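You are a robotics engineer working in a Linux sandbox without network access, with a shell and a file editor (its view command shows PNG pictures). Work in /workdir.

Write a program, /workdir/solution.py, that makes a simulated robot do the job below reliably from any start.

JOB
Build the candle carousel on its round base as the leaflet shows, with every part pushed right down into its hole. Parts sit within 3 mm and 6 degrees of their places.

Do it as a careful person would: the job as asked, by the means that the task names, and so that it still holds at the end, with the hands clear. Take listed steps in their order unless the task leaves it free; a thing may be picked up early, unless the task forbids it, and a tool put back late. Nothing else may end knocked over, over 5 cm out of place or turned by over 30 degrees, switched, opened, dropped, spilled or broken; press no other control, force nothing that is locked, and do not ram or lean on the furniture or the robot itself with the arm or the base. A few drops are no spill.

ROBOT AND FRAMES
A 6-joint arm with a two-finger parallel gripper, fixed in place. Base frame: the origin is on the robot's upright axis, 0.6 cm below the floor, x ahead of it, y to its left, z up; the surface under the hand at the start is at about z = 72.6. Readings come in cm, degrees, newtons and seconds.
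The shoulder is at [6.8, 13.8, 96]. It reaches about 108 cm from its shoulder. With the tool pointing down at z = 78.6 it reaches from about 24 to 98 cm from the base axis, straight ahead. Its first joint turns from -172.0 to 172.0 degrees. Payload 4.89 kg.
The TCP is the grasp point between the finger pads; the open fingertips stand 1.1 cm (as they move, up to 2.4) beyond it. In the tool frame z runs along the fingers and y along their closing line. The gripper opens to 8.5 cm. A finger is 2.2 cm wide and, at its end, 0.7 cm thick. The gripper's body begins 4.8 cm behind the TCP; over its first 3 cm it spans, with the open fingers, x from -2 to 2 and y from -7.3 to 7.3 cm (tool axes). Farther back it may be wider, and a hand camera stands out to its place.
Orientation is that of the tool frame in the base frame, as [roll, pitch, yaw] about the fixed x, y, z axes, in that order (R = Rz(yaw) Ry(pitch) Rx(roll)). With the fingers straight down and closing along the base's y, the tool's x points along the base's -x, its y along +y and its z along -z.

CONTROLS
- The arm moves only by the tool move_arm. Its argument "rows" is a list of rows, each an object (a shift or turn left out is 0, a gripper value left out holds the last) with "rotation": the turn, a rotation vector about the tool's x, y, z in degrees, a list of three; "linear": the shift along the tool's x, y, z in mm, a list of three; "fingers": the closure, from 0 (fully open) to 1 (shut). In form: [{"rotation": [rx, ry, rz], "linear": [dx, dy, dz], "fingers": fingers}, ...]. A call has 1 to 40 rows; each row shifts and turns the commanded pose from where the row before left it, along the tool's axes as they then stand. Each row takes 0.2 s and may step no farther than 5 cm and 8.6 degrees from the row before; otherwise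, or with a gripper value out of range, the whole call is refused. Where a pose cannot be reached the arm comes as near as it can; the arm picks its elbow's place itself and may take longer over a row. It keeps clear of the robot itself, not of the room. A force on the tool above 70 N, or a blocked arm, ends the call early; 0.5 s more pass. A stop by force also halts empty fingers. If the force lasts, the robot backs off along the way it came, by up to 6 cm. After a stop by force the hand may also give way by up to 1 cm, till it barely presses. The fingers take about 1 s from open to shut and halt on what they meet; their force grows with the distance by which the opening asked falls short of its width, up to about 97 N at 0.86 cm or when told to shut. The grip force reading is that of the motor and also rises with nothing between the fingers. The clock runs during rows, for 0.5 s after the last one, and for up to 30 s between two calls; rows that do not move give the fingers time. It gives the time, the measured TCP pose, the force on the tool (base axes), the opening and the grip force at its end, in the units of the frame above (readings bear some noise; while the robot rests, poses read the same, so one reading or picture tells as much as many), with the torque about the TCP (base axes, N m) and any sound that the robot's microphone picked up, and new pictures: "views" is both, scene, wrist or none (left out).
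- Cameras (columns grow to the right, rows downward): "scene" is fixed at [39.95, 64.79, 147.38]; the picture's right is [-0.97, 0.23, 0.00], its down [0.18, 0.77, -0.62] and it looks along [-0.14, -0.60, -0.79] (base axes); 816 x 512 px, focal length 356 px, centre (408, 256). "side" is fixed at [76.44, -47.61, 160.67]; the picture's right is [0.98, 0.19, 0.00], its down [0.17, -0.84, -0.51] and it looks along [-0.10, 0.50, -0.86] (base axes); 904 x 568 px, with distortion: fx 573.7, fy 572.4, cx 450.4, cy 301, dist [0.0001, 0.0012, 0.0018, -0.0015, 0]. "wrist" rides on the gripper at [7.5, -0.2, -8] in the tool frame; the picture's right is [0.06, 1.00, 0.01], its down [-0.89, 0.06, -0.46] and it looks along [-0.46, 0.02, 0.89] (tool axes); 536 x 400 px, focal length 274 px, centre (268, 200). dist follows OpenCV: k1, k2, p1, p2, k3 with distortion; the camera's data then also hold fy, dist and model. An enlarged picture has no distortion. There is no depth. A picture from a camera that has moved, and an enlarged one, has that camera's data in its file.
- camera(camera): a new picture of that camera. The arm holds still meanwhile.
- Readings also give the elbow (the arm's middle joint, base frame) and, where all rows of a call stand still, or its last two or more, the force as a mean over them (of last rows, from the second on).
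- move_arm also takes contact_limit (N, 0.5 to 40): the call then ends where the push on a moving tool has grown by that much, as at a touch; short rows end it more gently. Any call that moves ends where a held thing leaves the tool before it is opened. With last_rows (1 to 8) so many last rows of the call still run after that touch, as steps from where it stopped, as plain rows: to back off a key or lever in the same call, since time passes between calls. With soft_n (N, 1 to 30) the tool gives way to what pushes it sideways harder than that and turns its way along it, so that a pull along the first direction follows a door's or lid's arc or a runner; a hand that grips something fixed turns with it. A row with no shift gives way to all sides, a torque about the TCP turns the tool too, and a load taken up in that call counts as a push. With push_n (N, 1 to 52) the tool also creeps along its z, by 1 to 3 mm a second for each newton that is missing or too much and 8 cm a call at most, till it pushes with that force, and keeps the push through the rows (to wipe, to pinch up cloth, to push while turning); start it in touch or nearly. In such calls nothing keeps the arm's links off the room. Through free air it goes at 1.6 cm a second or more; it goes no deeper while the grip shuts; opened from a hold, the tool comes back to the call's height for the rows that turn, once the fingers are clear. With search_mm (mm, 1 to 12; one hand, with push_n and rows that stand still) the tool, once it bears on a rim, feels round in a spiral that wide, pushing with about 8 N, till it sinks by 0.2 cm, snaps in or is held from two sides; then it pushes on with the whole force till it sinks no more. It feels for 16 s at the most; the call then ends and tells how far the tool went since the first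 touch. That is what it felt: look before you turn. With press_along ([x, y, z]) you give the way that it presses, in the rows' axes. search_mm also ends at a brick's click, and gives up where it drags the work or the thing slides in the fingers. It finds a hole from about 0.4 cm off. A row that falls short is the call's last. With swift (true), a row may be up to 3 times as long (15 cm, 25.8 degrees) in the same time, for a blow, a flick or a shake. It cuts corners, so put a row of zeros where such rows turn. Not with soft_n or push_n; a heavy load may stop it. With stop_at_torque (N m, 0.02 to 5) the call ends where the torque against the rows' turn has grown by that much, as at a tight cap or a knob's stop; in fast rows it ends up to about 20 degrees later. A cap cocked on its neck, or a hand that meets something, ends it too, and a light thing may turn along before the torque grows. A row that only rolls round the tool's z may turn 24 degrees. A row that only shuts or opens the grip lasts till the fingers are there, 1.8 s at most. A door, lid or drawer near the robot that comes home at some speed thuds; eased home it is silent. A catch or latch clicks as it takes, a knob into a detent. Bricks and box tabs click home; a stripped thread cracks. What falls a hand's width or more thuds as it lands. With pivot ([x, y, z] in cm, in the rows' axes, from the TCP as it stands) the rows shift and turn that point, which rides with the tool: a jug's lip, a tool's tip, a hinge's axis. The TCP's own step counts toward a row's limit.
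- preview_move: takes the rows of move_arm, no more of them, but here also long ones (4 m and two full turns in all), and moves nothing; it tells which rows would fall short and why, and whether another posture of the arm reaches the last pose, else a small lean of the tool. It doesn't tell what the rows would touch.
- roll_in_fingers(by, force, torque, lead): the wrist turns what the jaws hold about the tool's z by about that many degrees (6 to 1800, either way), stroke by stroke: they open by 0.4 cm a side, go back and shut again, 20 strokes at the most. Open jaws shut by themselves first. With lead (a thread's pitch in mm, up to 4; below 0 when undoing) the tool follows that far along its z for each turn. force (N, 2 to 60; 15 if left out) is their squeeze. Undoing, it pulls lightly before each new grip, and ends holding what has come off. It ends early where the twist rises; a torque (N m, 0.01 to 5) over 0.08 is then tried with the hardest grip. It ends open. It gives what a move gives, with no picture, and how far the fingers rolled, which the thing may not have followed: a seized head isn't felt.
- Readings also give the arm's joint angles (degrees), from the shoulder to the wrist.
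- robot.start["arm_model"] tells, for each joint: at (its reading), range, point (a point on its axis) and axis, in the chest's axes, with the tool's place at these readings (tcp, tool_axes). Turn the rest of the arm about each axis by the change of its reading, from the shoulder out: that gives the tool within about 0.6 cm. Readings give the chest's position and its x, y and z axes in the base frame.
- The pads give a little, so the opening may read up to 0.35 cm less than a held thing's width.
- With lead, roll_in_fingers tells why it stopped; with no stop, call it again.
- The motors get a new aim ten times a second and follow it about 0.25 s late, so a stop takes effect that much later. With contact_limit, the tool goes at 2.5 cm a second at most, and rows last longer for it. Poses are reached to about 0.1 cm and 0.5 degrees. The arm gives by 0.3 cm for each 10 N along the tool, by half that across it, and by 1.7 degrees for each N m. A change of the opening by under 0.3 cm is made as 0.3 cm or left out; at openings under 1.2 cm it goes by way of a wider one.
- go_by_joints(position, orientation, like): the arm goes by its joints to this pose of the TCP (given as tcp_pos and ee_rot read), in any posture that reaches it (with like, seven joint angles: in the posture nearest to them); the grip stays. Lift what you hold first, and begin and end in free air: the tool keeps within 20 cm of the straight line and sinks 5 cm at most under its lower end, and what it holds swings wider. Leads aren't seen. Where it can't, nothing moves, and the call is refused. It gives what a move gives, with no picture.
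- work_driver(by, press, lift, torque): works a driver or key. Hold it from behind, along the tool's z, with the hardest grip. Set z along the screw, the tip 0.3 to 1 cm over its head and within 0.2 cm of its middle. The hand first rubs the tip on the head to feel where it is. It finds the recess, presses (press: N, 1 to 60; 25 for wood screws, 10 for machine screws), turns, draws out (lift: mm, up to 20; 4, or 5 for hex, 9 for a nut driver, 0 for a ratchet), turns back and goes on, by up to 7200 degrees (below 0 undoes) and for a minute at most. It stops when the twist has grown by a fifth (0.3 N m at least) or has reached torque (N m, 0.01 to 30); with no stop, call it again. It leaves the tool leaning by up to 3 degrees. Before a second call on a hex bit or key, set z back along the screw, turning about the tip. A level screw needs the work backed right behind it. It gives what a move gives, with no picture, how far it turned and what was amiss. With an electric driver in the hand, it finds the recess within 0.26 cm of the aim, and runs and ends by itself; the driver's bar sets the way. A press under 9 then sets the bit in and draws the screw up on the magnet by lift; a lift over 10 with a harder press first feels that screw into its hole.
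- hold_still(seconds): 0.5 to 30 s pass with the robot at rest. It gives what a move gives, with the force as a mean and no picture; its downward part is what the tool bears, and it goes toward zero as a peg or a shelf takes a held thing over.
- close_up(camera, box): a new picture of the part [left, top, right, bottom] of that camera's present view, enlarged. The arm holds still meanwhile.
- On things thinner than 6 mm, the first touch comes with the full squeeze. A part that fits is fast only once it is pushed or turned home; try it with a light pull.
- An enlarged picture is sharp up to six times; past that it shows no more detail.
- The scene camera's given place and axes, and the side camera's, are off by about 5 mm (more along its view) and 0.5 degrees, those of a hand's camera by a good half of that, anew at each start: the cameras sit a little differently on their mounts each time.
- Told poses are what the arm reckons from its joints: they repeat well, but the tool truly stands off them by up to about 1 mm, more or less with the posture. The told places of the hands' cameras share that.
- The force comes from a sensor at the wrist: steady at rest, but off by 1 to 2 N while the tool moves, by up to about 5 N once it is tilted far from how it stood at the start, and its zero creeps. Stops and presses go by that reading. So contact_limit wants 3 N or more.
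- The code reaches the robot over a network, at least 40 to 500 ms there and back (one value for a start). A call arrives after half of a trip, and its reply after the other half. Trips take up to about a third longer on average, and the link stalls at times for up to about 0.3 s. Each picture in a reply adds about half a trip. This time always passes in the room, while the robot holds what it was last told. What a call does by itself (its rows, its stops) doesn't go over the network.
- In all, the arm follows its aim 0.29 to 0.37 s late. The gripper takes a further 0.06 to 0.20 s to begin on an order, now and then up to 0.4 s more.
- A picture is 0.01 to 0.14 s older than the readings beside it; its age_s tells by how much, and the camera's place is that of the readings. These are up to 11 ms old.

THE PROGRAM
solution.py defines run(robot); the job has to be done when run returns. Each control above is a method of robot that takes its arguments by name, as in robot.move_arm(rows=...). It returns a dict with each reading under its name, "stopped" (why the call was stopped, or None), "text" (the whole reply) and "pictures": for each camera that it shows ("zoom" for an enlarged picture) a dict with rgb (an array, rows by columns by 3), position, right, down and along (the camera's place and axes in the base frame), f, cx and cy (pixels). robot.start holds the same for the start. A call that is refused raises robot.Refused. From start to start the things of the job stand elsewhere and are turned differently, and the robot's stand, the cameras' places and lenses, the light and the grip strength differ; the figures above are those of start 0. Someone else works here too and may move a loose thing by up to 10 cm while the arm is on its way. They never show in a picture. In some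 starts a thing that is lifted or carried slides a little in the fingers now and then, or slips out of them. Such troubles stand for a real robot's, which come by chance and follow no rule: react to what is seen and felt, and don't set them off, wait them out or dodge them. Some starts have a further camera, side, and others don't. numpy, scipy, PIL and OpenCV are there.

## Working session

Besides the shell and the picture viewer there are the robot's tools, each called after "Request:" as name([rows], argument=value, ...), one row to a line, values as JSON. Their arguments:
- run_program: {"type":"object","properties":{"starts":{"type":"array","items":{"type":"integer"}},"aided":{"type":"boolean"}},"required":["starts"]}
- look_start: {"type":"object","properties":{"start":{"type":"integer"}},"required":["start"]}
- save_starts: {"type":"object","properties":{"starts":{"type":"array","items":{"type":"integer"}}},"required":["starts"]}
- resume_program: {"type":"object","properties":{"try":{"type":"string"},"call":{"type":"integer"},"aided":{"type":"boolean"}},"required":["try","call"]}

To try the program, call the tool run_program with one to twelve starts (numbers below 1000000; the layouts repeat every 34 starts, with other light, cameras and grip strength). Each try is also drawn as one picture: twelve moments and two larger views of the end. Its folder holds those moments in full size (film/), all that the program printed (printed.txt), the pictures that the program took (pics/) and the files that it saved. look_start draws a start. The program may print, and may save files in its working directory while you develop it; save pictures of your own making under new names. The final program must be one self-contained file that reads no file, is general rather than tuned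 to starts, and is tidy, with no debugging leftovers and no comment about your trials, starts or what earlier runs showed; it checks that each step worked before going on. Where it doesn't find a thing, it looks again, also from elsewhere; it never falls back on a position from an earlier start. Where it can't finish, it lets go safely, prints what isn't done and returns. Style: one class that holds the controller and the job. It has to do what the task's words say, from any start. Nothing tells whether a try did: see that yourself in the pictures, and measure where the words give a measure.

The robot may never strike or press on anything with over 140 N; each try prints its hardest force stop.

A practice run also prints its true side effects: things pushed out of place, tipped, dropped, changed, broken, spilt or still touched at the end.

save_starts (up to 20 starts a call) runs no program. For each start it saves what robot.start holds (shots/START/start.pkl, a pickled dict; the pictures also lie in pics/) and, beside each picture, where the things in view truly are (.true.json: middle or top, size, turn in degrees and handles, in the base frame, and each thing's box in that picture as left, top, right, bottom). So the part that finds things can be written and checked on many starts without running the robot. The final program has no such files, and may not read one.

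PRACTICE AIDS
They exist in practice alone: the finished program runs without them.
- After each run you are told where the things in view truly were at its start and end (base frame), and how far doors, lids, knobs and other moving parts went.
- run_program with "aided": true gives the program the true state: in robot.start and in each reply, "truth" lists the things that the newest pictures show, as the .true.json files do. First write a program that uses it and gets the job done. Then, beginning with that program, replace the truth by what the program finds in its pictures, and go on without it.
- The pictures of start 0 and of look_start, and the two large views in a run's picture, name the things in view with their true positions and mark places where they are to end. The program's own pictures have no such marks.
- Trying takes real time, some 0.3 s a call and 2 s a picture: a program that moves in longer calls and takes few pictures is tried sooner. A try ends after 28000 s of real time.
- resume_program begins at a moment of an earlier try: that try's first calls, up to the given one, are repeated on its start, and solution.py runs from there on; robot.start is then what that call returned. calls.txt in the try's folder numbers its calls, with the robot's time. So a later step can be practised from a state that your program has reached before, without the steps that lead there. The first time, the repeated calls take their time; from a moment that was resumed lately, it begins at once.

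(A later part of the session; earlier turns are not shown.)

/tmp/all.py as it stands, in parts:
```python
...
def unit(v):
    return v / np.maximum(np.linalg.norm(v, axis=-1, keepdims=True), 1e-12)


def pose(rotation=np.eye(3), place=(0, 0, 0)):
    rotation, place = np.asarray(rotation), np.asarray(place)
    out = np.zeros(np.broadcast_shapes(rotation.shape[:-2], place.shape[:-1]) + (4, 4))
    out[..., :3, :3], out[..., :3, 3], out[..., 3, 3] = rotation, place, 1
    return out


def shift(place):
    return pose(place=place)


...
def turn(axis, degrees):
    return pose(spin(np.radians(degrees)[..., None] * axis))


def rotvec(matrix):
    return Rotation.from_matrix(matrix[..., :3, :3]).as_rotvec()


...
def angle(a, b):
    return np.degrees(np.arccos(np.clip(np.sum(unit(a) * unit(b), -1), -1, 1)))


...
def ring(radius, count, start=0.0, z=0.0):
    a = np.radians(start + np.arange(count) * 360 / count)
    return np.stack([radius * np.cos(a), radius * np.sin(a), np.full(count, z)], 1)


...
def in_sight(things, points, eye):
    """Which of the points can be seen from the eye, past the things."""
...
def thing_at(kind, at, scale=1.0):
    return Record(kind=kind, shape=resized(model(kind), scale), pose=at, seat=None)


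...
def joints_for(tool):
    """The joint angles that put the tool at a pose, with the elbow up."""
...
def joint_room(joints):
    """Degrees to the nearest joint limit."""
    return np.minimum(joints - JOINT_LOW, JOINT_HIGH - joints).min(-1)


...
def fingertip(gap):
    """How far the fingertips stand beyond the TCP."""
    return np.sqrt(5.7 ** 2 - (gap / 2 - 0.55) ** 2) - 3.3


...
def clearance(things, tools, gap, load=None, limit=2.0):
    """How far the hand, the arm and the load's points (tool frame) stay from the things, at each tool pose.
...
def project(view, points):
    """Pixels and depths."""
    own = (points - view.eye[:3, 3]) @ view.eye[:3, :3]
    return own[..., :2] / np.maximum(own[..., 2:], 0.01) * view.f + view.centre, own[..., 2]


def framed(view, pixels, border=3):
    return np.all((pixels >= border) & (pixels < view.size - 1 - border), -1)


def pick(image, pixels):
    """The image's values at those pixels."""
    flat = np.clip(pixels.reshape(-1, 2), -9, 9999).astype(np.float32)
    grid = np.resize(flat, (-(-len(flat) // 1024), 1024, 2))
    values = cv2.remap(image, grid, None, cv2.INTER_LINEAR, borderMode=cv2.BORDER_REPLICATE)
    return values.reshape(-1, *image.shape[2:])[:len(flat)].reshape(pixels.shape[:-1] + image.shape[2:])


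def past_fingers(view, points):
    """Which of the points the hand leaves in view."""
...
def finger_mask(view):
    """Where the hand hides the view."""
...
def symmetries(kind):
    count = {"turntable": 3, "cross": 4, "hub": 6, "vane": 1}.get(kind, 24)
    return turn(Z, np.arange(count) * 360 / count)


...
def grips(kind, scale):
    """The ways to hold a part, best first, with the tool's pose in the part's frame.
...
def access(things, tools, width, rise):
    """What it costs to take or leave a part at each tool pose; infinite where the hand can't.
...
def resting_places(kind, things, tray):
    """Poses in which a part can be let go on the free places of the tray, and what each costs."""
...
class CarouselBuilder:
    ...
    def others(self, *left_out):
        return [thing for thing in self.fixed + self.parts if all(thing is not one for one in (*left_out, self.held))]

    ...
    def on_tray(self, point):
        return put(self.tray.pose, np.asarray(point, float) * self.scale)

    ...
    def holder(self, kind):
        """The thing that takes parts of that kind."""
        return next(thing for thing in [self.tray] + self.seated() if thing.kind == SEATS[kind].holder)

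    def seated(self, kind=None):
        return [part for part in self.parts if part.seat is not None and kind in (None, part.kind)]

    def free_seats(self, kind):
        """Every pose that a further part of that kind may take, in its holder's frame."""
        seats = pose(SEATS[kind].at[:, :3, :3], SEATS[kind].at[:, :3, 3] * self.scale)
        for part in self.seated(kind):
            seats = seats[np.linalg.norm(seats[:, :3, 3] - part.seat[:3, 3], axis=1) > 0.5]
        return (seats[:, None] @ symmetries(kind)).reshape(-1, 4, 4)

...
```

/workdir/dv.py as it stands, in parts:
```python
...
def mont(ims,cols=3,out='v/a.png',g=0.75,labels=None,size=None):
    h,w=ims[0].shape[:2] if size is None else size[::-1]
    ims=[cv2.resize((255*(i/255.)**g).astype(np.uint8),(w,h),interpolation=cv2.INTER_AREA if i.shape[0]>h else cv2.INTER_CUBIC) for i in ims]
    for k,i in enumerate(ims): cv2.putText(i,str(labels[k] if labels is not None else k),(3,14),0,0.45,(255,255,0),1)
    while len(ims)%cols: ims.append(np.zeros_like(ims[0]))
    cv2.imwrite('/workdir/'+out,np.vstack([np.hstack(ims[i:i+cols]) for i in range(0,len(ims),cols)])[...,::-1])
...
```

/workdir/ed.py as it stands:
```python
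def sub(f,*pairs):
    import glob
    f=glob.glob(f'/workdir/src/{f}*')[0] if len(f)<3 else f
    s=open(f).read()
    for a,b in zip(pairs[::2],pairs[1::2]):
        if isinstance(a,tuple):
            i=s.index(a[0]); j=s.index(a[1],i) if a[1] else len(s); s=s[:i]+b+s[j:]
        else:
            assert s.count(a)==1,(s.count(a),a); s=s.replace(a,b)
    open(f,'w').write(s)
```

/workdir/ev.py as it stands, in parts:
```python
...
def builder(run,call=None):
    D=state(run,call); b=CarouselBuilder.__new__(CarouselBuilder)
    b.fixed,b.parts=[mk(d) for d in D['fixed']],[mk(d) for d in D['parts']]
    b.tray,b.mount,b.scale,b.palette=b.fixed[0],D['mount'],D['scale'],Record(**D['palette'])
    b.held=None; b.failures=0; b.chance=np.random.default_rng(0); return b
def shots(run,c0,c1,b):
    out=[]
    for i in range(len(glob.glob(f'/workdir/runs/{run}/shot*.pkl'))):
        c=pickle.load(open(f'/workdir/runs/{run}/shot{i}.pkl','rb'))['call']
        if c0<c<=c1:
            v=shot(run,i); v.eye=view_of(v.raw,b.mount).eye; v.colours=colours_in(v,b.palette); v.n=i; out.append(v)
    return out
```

```bash
cd /workdir && cat > q22.py <<'E'
from ev import *
for run,call,kind in [('016_start22',700,'vane'),('016_start22',752,'vane'),('016_start31',651,'vane'),('016_start2',576,'vane'),('016_start17',204,'tree'),('016_start31',173,'tree')]:
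    b=builder(run,call); p=[p for p in b.parts if p.kind==kind and p.seat is None][0]
    goals=b.holder(kind).pose@b.free_seats(kind); T=inv(b.tray.pose)
    e=lambda m:Rotation.from_matrix(m[:3,:3]).as_euler('xyz',degrees=True).round(0)
    print(run,call,'part',(T@p.pose)[:3,3].round(1),e(T@p.pose),'seat',(T@goals[0])[:3,3].round(1),e(T@goals[0]))
    t=time.time(); rows=[]; o=b.others(p)
    for g in grips(kind,b.scale):
        if g.skew: continue
        a=access(o,p.pose@symmetries(kind)@g.tool@shift(np.array([0,-.3,.3] if kind=='vane' else [0.])[:,None]*Y),g.width,3).min(); s=access(o,goals@g.tool,g.width,SEATS[kind].depth+2).min()
        rows.append([g.cost+a+s,g.cost,a,s,*put(g.tool,fingertip(g.width)*Z)[[0,2]],np.degrees(np.arctan2(-g.tool[0,2],-g.tool[2,2])),g.tool[1,1]])
    rows=np.array(rows); print(len(rows),'grips; pick ok',np.isfinite(rows[:,2]).sum(),'seat ok',np.isfinite(rows[:,3]).sum(),'%.1fs'%(time.time()-t)); print(rows[np.argsort(rows[:,0])[:2]].round(1)); print(rows[np.argsort(rows[:,3])[:1]].round(1))
E
OMP_NUM_THREADS=1 python3 q22.py
```

```text
016_start22 700 part [ -4.5 -24.    1.2] [-31.  10. 151.] seat [ 0.   1.3 21. ] [ 2. -1. 91.]
612 grips; pick ok 155 seat ok 0 3.8s
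[[ inf  0.   1.2  inf  1.3 -0.  -0.   1. ]
 [ inf  0.2  0.9  inf  0.8 -0.  -0.   1. ]]
[[ inf  0.   1.2  inf  1.3 -0.  -0.   1. ]]
016_start22 752 part [ -5.1 -19.7   1.2] [ -30.    9. -147.] seat [ 0.   1.3 21. ] [ 2. -1. 91.]
612 grips; pick ok 144 seat ok 0 2.5s
[[ inf  0.   1.3  inf  1.3 -0.  -0.   1. ]
 [ inf  0.2  1.   inf  0.8 -0.  -0.   1. ]]
[[ inf  0.   1.3  inf  1.3 -0.  -0.   1. ]]
016_start31 651 part [ -6.6 -27.    1.3] [-31.  10. 118.] seat [-1.3  0.6 21.7] [  1.  -0. 156.]
612 grips; pick ok 102 seat ok 33 2.7s
[[ 4.4  2.8  0.6  1.   1.3  0.2 -0.  -1. ]
 [ 4.5  3.7  0.4  0.4  1.3  0.5 -0.  -1. ]]
[[ 5.5  4.6  0.8  0.1  1.8  0.5 10.  -1. ]]
016_start2 576 part [-22.  -10.8   0.4] [-22.   4. -18.] seat [-1.2  0.8 21.8] [  1.  -1. 147.]
612 grips; pick ok 42 seat ok 34 2.9s
[[  5.3   3.7   1.3   0.4   1.3   0.5  -0.   -1. ]
 [  5.7   4.    1.1   0.7   1.3   0.5 -10.   -1. ]]
[[ inf  4.6  inf  0.1  1.8  0.5 10.  -1. ]]
016_start17 204 part [ -1.6 -19.5   1.6] [ 167.   78. -133.] seat [ 0.  -3.1  2.1] [ -0.  -0. 150.]
108 grips; pick ok 42 seat ok 6 0.8s
[[  inf   0.    inf   inf   0.2   1.  -20.    1. ]
 [  inf   0.3   inf   inf   0.3   1.  -30.    1. ]]
[[  inf   1.3   inf   0.5   0.1   1.4 -20.    1. ]]
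016_start31 173 part [  3.6 -14.4   1.8] [-150.   77.   91.] seat [ 2.7 -1.6  2.3] [  0.  -0. -30.]
108 grips; pick ok 42 seat ok 16 0.9s
[[  9.3   2.3   3.3   3.8   0.2   1.6 -50.    1. ]
 [  inf   0.    inf   6.8   0.2   1.1 -20.    1. ]]
[[  inf   1.3   inf   0.8   0.1   1.5 -20.    1. ]]
```

```bash
cd /workdir && cat > q23.py <<'E'
from ev import *
def table(o,goal,sc,n=8):
    rows=[]
    for g in grips('vane',sc):
        if g.skew: continue
        t=goal@g.tool; r=[clearance(o,(shift(up*Z)@t@shift(-back*Z))[None],g.width+play,limit=.8)[0] for back,up,play in [(0,0,0),(0,0,.5),(0,0,1),(2,0,1),(4,0,1),(0,1.6,0)]]
        rows.append([g.cost,*put(g.tool,fingertip(g.width)*Z)[[0,2]],np.degrees(np.arctan2(-g.tool[0,2],-g.tool[2,2])),g.tool[1,1],*r,joint_room(joints_for(t))])
    rows=np.array(rows); print(rows[np.argsort(-rows[:,5:11].min(1)+rows[:,0]/20)[:n]].round(2)); print(rows[:3].round(2))
b=builder('016_start22',700); p=[p for p in b.parts if p.kind=='vane' and p.seat is None][0]
table(b.others(p),(b.holder('vane').pose@b.free_seats('vane'))[0],b.scale)
h=b.holder('vane')
for v in b.seated('vane'):
    off=inv(h.pose@v.seat)@v.pose; print(off[:3,3],np.degrees(rotvec(off)))
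sc=.94; H=h.pose; S=pose(SLOTS[:,:3,:3],SLOTS[:,:3,3]*sc)
table([thing_at('hub',H,sc)]+[thing_at('vane',H@s@turn(Y,4),sc) for s in S[1:]],H@S[0],sc)
E
OMP_NUM_THREADS=1 python3 q23.py
```

```text
[[  0.     1.25  -0.02  -0.     1.    -0.5   -0.64  -0.62   0.8    0.8    0.39  46.67]
 [  0.6    1.78  -0.02  -0.     1.    -0.49  -0.48  -0.62   0.8    0.8    0.43  47.07]
 [  0.2    0.77  -0.02  -0.     1.    -0.64  -0.62  -0.6    0.8    0.8    0.37  46.31]
 [  0.33   1.36  -0.01 -10.     1.    -0.57  -0.65  -0.63   0.63   0.8    0.25  42.97]
 [  2.6    1.76   0.48  10.     1.    -0.22  -0.44  -0.54   0.8    0.8    0.8   50.32]
 [  0.53   0.87  -0.01 -10.     1.    -0.65  -0.63  -0.61   0.62   0.8    0.23  42.63]
 [  0.93   1.88  -0.01 -10.     1.    -0.55  -0.55  -0.63   0.64   0.8    0.27  43.34]
 [  0.33   1.15  -0.01  10.     1.    -0.5   -0.66  -0.64   0.75   0.8    0.47  49.83]]
[[  0.     1.25  -0.02  -0.     1.    -0.5   -0.64  -0.62   0.8    0.8    0.39  46.67]
 [  0.2    0.77  -0.02  -0.     1.    -0.64  -0.62  -0.6    0.8    0.8    0.37  46.31]
 [  0.33   1.36  -0.01 -10.     1.    -0.57  -0.65  -0.63   0.63   0.8    0.25  42.97]]
[-0.231  0.785 -0.016] [-1.926  4.134 32.283]
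[-0.197  0.769  0.001] [-0.788  3.376 32.745]
[-0.193  0.782  0.015] [-2.484  2.802 32.37 ]
[-0.218  0.782 -0.032] [-0.755  4.649 32.504]
[-0.179  0.797  0.034] [ 0.302  2.444 32.653]
[[ 2.6   1.72  0.47 10.    1.    0.62  0.64  0.66  0.8   0.8   0.8  57.06]
 [ 4.6   1.72  0.47 10.   -1.    0.62  0.64  0.66  0.8   0.8   0.8  38.92]
 [ 2.27  1.74  0.46 -0.    1.    0.47  0.48  0.5   0.8   0.8   0.8  64.74]
 [ 1.77  1.68  0.22 10.    1.    0.39  0.38  0.42  0.8   0.8   0.8  57.06]
 [ 2.67  1.17  0.48 30.    1.    0.64  0.54  0.41  0.8   0.8   0.8  43.78]
 [ 4.27  1.74  0.46 -0.   -1.    0.47  0.48  0.5   0.8   0.8   0.8  42.41]
 [ 2.33  1.19  0.47 20.    1.    0.6   0.47  0.35  0.8   0.8   0.8  50.01]
 [ 1.83  1.05  0.26 30.    1.    0.4   0.43  0.31  0.8   0.8   0.8  43.75]]
[[  0.     1.22  -0.04  -0.     1.    -0.07  -0.07  -0.07   0.8    0.8    0.71  64.73]
 [  0.2    0.75  -0.04  -0.     1.    -0.07  -0.07  -0.12   0.8    0.8    0.47  64.72]
 [  0.33   1.33  -0.03 -10.     1.    -0.19  -0.21  -0.19   0.71   0.8    0.68  56.92]]
```

```bash
cd /workdir && python3 - <<'E'
from ed import sub
sub('b','shift((BOSS_TOP - 1.32) * Z) @ turn(Z, np.arange(4) * 90)','shift([(BOSS_TOP - 1.32) * Z]) @ turn(Z, 60)',
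 'shift([18.35 * Z]), 1.65','shift([18.23 * Z]) @ turn(Z, 30), 1.77')
E
cat > q24.py <<'E'
from ev import *
for run in sys.argv[1:]:
    b=builder(run,145 if '13' in run else 77); print(run,b.tray.pose[:3,3])
    for kind,count in ORDER.items():
        seats=b.free_seats(kind); n=len(symmetries(kind)); H=b.holder(kind).pose; goals=H@seats
        P=[p for p in b.parts if p.kind==kind]; o=b.others(*P); G=[g for g in grips(kind,b.scale) if not g.skew]; t=time.time()
        ease=np.mean([np.exp(-access(o,goals@g.tool,g.width,SEATS[kind].depth+2)/5) for g in G[::len(G)//30+1]],0).reshape(-1,n).mean(1); t=time.time()-t
        for p,s in zip(P,seats[::n]): p.pose,p.seat=H@s,s
        out=[]
        for i,p in enumerate(P):
            o=b.others(p); pl,c=resting_places(kind,o,b.tray)
            if kind=='vane': pl=pl[np.abs(angle(pl[:,:3,0],Z)-102)<1][np.argsort(c[np.abs(angle(pl[:,:3,0],Z)-102)<1])[:12]]
            best=np.full(len(pl[:12]),np.inf)
            for g in G:
                s=g.cost+access(o,goals[i*n:i*n+n]@g.tool,g.width,SEATS[kind].depth+2).min() if g.cost<best.max() else np.inf
                if s<min(best.max(),best.min()+4): best=np.minimum(best,s+access(o,(pl[:12,None]@symmetries(kind)@g.tool).reshape(-1,4,4),g.width,3).reshape(len(best),-1).min(1))
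            out.append(f'{np.degrees(np.arctan2(*(inv(b.tray.pose)@p.pose)[[1,0],3])):.0f}: e{ease[i]/ease.max():.2f} ${best.min():.1f} n{(best<best.min()+3).sum()}')
        print(' ',kind,'%.0fs'%t,' | '.join(out),flush=True)
E
OMP_NUM_THREADS=1 python3 q24.py 016_start17 016_start7 > /tmp/a.txt & OMP_NUM_THREADS=1 python3 q24.py 016_start13 016_start22 > /tmp/b.txt; wait; cat /tmp/a.txt /tmp/b.txt
```

```text
016_start17 [64.414 19.666 73.406]
  turntable 1s 0: e1.00 $6.3 n2
  tree 0s 60: e0.76 $6.6 n3 | 180: e1.00 $6.6 n3 | -60: e0.86 $6.6 n3
  pillar 0s 45: e0.90 $4.9 n12 | 135: e1.00 $4.9 n12 | -135: e0.98 $4.9 n12 | -45: e0.87 $4.9 n12
  cross 0s 0: e1.00 $1.0 n12
  candle 0s 0: e0.50 $7.3 n12 | 90: e1.00 $6.6 n12 | 180: e0.75 $7.0 n12 | -90: e0.80 $6.7 n12
  hub 0s 0: e1.00 $0.2 n12
  vane 0s 90: e1.00 $2.5 n11 | 150: e1.00 $4.5 n11 | -150: e1.00 $2.5 n12 | -90: e1.00 $2.5 n12 | -30: e0.00 $2.5 n10 | 30: e1.00 $2.5 n11
016_start7 [56.183 32.859 72.488]
  turntable 0s 0: e1.00 $6.1 n2
  tree 0s 60: e0.98 $6.1 n3 | 180: e1.00 $6.1 n3 | -60: e0.79 $6.1 n3
  pillar 1s 45: e0.92 $4.9 n12 | 135: e1.00 $4.9 n10 | -135: e0.98 $4.9 n12 | -45: e0.93 $4.9 n12
  cross 0s 0: e1.00 $1.0 n12
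  candle 0s 0: e0.54 $7.2 n12 | 90: e1.00 $6.5 n12 | 180: e0.62 $6.9 n12 | -90: e0.83 $6.6 n12
  hub 0s 0: e1.00 $0.2 n12
  vane 0s 90: e1.00 $2.4 n11 | 150: e1.00 $4.4 n11 | -150: e1.00 $2.4 n12 | -90: e1.00 $2.4 n12 | -30: e0.00 $2.4 n10 | 30: e1.00 $2.4 n11
016_start13 [58.197 45.829 73.254]
  turntable 1s 0: e1.00 $3.2 n2
  tree 0s 60: e0.79 $7.5 n1 | 180: e1.00 $7.5 n1 | -60: e0.78 $7.5 n1
  pillar 0s 45: e0.77 $4.9 n6 | 135: e1.00 $4.9 n12 | -135: e0.99 $4.9 n10 | -45: e0.76 $4.9 n10
  cross 0s 0: e1.00 $1.1 n12
  candle 0s 0: e0.19 $inf n0 | 90: e0.88 $7.0 n12 | 180: e1.00 $6.8 n12 | -90: e0.81 $6.8 n12
  hub 0s 0: e1.00 $0.2 n12
  vane 0s 90: e1.00 $2.5 n11 | 150: e1.00 $4.5 n11 | -150: e1.00 $2.5 n12 | -90: e1.00 $2.5 n12 | -30: e0.00 $2.5 n11 | 30: e1.00 $2.5 n11
016_start22 [64.892 31.471 72.862]
  turntable 0s 0: e1.00 $7.4 n1
  tree 0s 60: e0.72 $6.1 n3 | 180: e1.00 $6.1 n3 | -60: e0.59 $6.1 n3
  pillar 0s 45: e0.81 $4.8 n6 | 135: e1.00 $4.8 n10 | -135: e0.94 $4.8 n10 | -45: e0.77 $4.8 n10
  cross 0s 0: e1.00 $1.0 n12
  candle 0s 0: e0.36 $7.3 n12 | 90: e0.98 $6.6 n12 | 180: e1.00 $6.9 n12 | -90: e0.77 $6.6 n12
  hub 0s 0: e1.00 $0.2 n12
  vane 0s 90: e1.00 $2.4 n11 | 150: e1.00 $4.4 n11 | -150: e1.00 $2.4 n12 | -90: e1.00 $2.4 n12 | -30: e0.00 $2.4 n10 | 30: e1.00 $2.4 n11
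```

```bash
cd /workdir && cat > q25.py <<'E'
from ev import *
run='016_start13'; b=builder(run,318); L=b.fixed[2]
best=None
for v in shots(run,6,318,b):
    ys,zs=np.meshgrid(np.linspace(21,-21,1260),np.linspace(31,0,930)); P=put(L.pose@LEAFLET_LEAN,np.stack([0*ys,ys,zs],-1).reshape(-1,3)).reshape(930,1260,3)
    px,d=project(v,P); q=framed(v,px)*(pick(finger_mask(v),px)==0)*v.f/np.maximum(d,1)*np.abs(unit(P-v.eye[:3,3])@(L.pose@LEAFLET_LEAN)[:3,0])
    im=cv2.remap(v.raw['rgb'],px.astype(np.float32),None,cv2.INTER_CUBIC)
    if best is None: best,Q=im,q
    best[q>Q]=im[q>Q]; Q=np.maximum(Q,q)
mont([best],1)
E
OMP_NUM_THREADS=1 python3 q25.py
```

```text
(no output)
```

View /workdir/v/a.png

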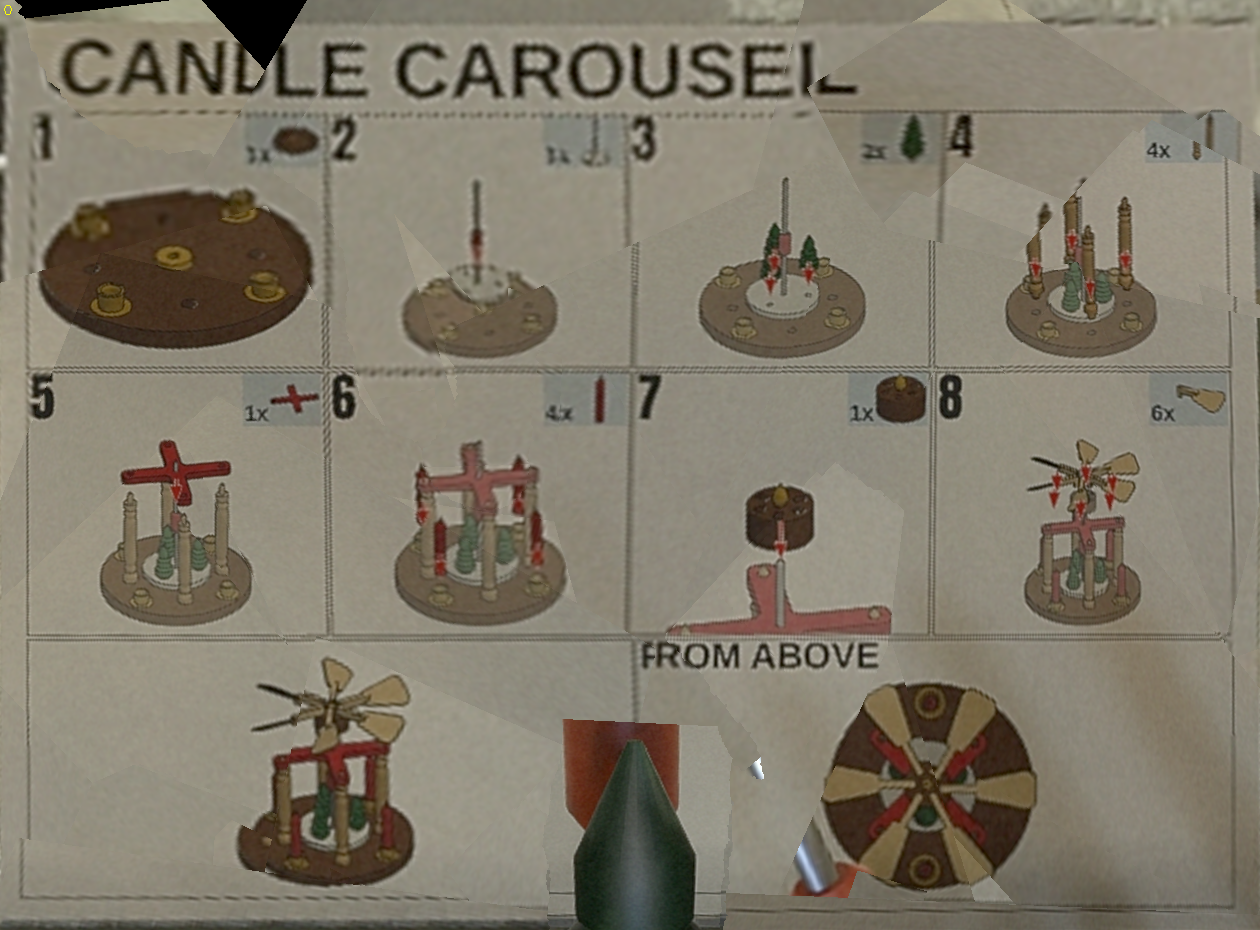

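```bash
cd /workdir && grep -h "shut" runs/016_start{7,22,28,17}/log.txt | sed 's/.*squeeze=//' | tr '\n' ' '; cat > q26.py <<'E'
from ev import *
for run,c in [('016_start13',318),('016_start7',265),('016_start2',257),('016_start22',263),('016_start28',258),('016_start31',340)]:
    b=builder(run,c); b0=builder(run,77); vs=shots(run,6,77,b); P=b.palette
    def stats(pts,things):
        out=[]
        for v in vs:
            px=project(v,pts)[0]; ok=framed(v,px)&past_fingers(v,pts)&in_sight(things,pts+.1*Z,v.eye[:3,3])
            if ok.any(): out.append(np.log(pick(v.image,px[ok])+4)-P.brown)
        r,g,bl=np.vstack(out).T; return 'light',np.percentile((r+g+bl)/3,[3,20,50,80,97]).round(2),'yellow',np.percentile(2*g-r-bl,[3,20,50,80,97]).round(2)
    w=P.wood-P.brown
    print(run,'rack',w.mean().round(2),(2*w[1]-w[0]-w[2]).round(2)); print('  base',*stats(b.on_tray(np.vstack([ring(3,12,0,1.6),ring(5,24,0,1.6),ring(9.5,4,45,1.6)])),b0.others()))
    ps=[p for p in b0.parts if p.kind=='pillar']; print('  pill',*stats(np.vstack([put(p.pose,np.linspace(3,12,12)[:,None]*Z) for p in ps]),b0.others(*ps)))
E
OMP_NUM_THREADS=1 python3 q26.py
```

```text
50.10 45.20 46.10 46.40 50.00 44.40 41.50 43.60 46.70 46.80 43.80 47.80 43.70 46.90 38.40 49.70 49.60 50.20 49.30 49.90 49.60 49.50 49.60 71.80 66.10 66.10 65.80 61.80 60.60 71.90 58.40 66.50 71.80 60.90 62.40 71.30 67.50 11.80 71.80 71.70 71.70 9.30 53.70 48.40 71.70 61.70 71.60 48.20 71.20 71.70 53.90 23.90 22.80 22.60 23.90 23.80 23.70 22.20 23.80 22.30 23.30 23.50 23.60 24.00 22.50 24.30 23.60 17.70 17.80 4.00 23.50 6.20 33.50 8.30 31.50 31.50 30.80 32.80 32.40 016_start13 rack 0.88 0.19
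  base light [-0.2  -0.11 -0.01  0.09  0.33] yellow [-0.06 -0.03 -0.01  0.02  0.06]
  pill light [0.21 0.37 0.48 0.61 0.74] yellow [0.22 0.34 0.39 0.43 0.49]
016_start7 rack 0.86 0.05
  base light [-0.2  -0.1  -0.    0.11  0.42] yellow [-0.12 -0.05 -0.01  0.04  0.1 ]
  pill light [0.04 0.16 0.32 0.45 0.55] yellow [-0.05  0.01  0.05  0.08  0.13]
016_start2 rack 0.98 0.15
  base light [-0.16 -0.07 -0.    0.09  0.38] yellow [-0.07 -0.03  0.    0.03  0.06]
  pill light [0.19 0.38 0.49 0.58 0.68] yellow [-0.1  -0.06 -0.03 -0.02  0.01]
016_start22 rack 0.96 0.39
  base light [-0.16 -0.08 -0.01  0.08  0.45] yellow [-0.03 -0.01  0.01  0.03  0.06]
  pill light [0.19 0.28 0.4  0.51 0.62] yellow [0.19 0.29 0.33 0.35 0.38]
016_start28 rack 0.78 -0.01
  base light [-0.18 -0.1  -0.01  0.12  0.4 ] yellow [-0.14 -0.06 -0.01  0.05  0.09]
  pill light [0.09 0.25 0.39 0.51 0.7 ] yellow [-0.11 -0.04 -0.01  0.02  0.05]
016_start31 rack 0.95 0.08
  base light [-0.17 -0.09 -0.01  0.12  0.39] yellow [-0.11 -0.05 -0.01  0.02  0.05]
  pill light [-0.06  0.14  0.32  0.4   0.58] yellow [-0.03  0.08  0.12  0.15  0.2 ]
```

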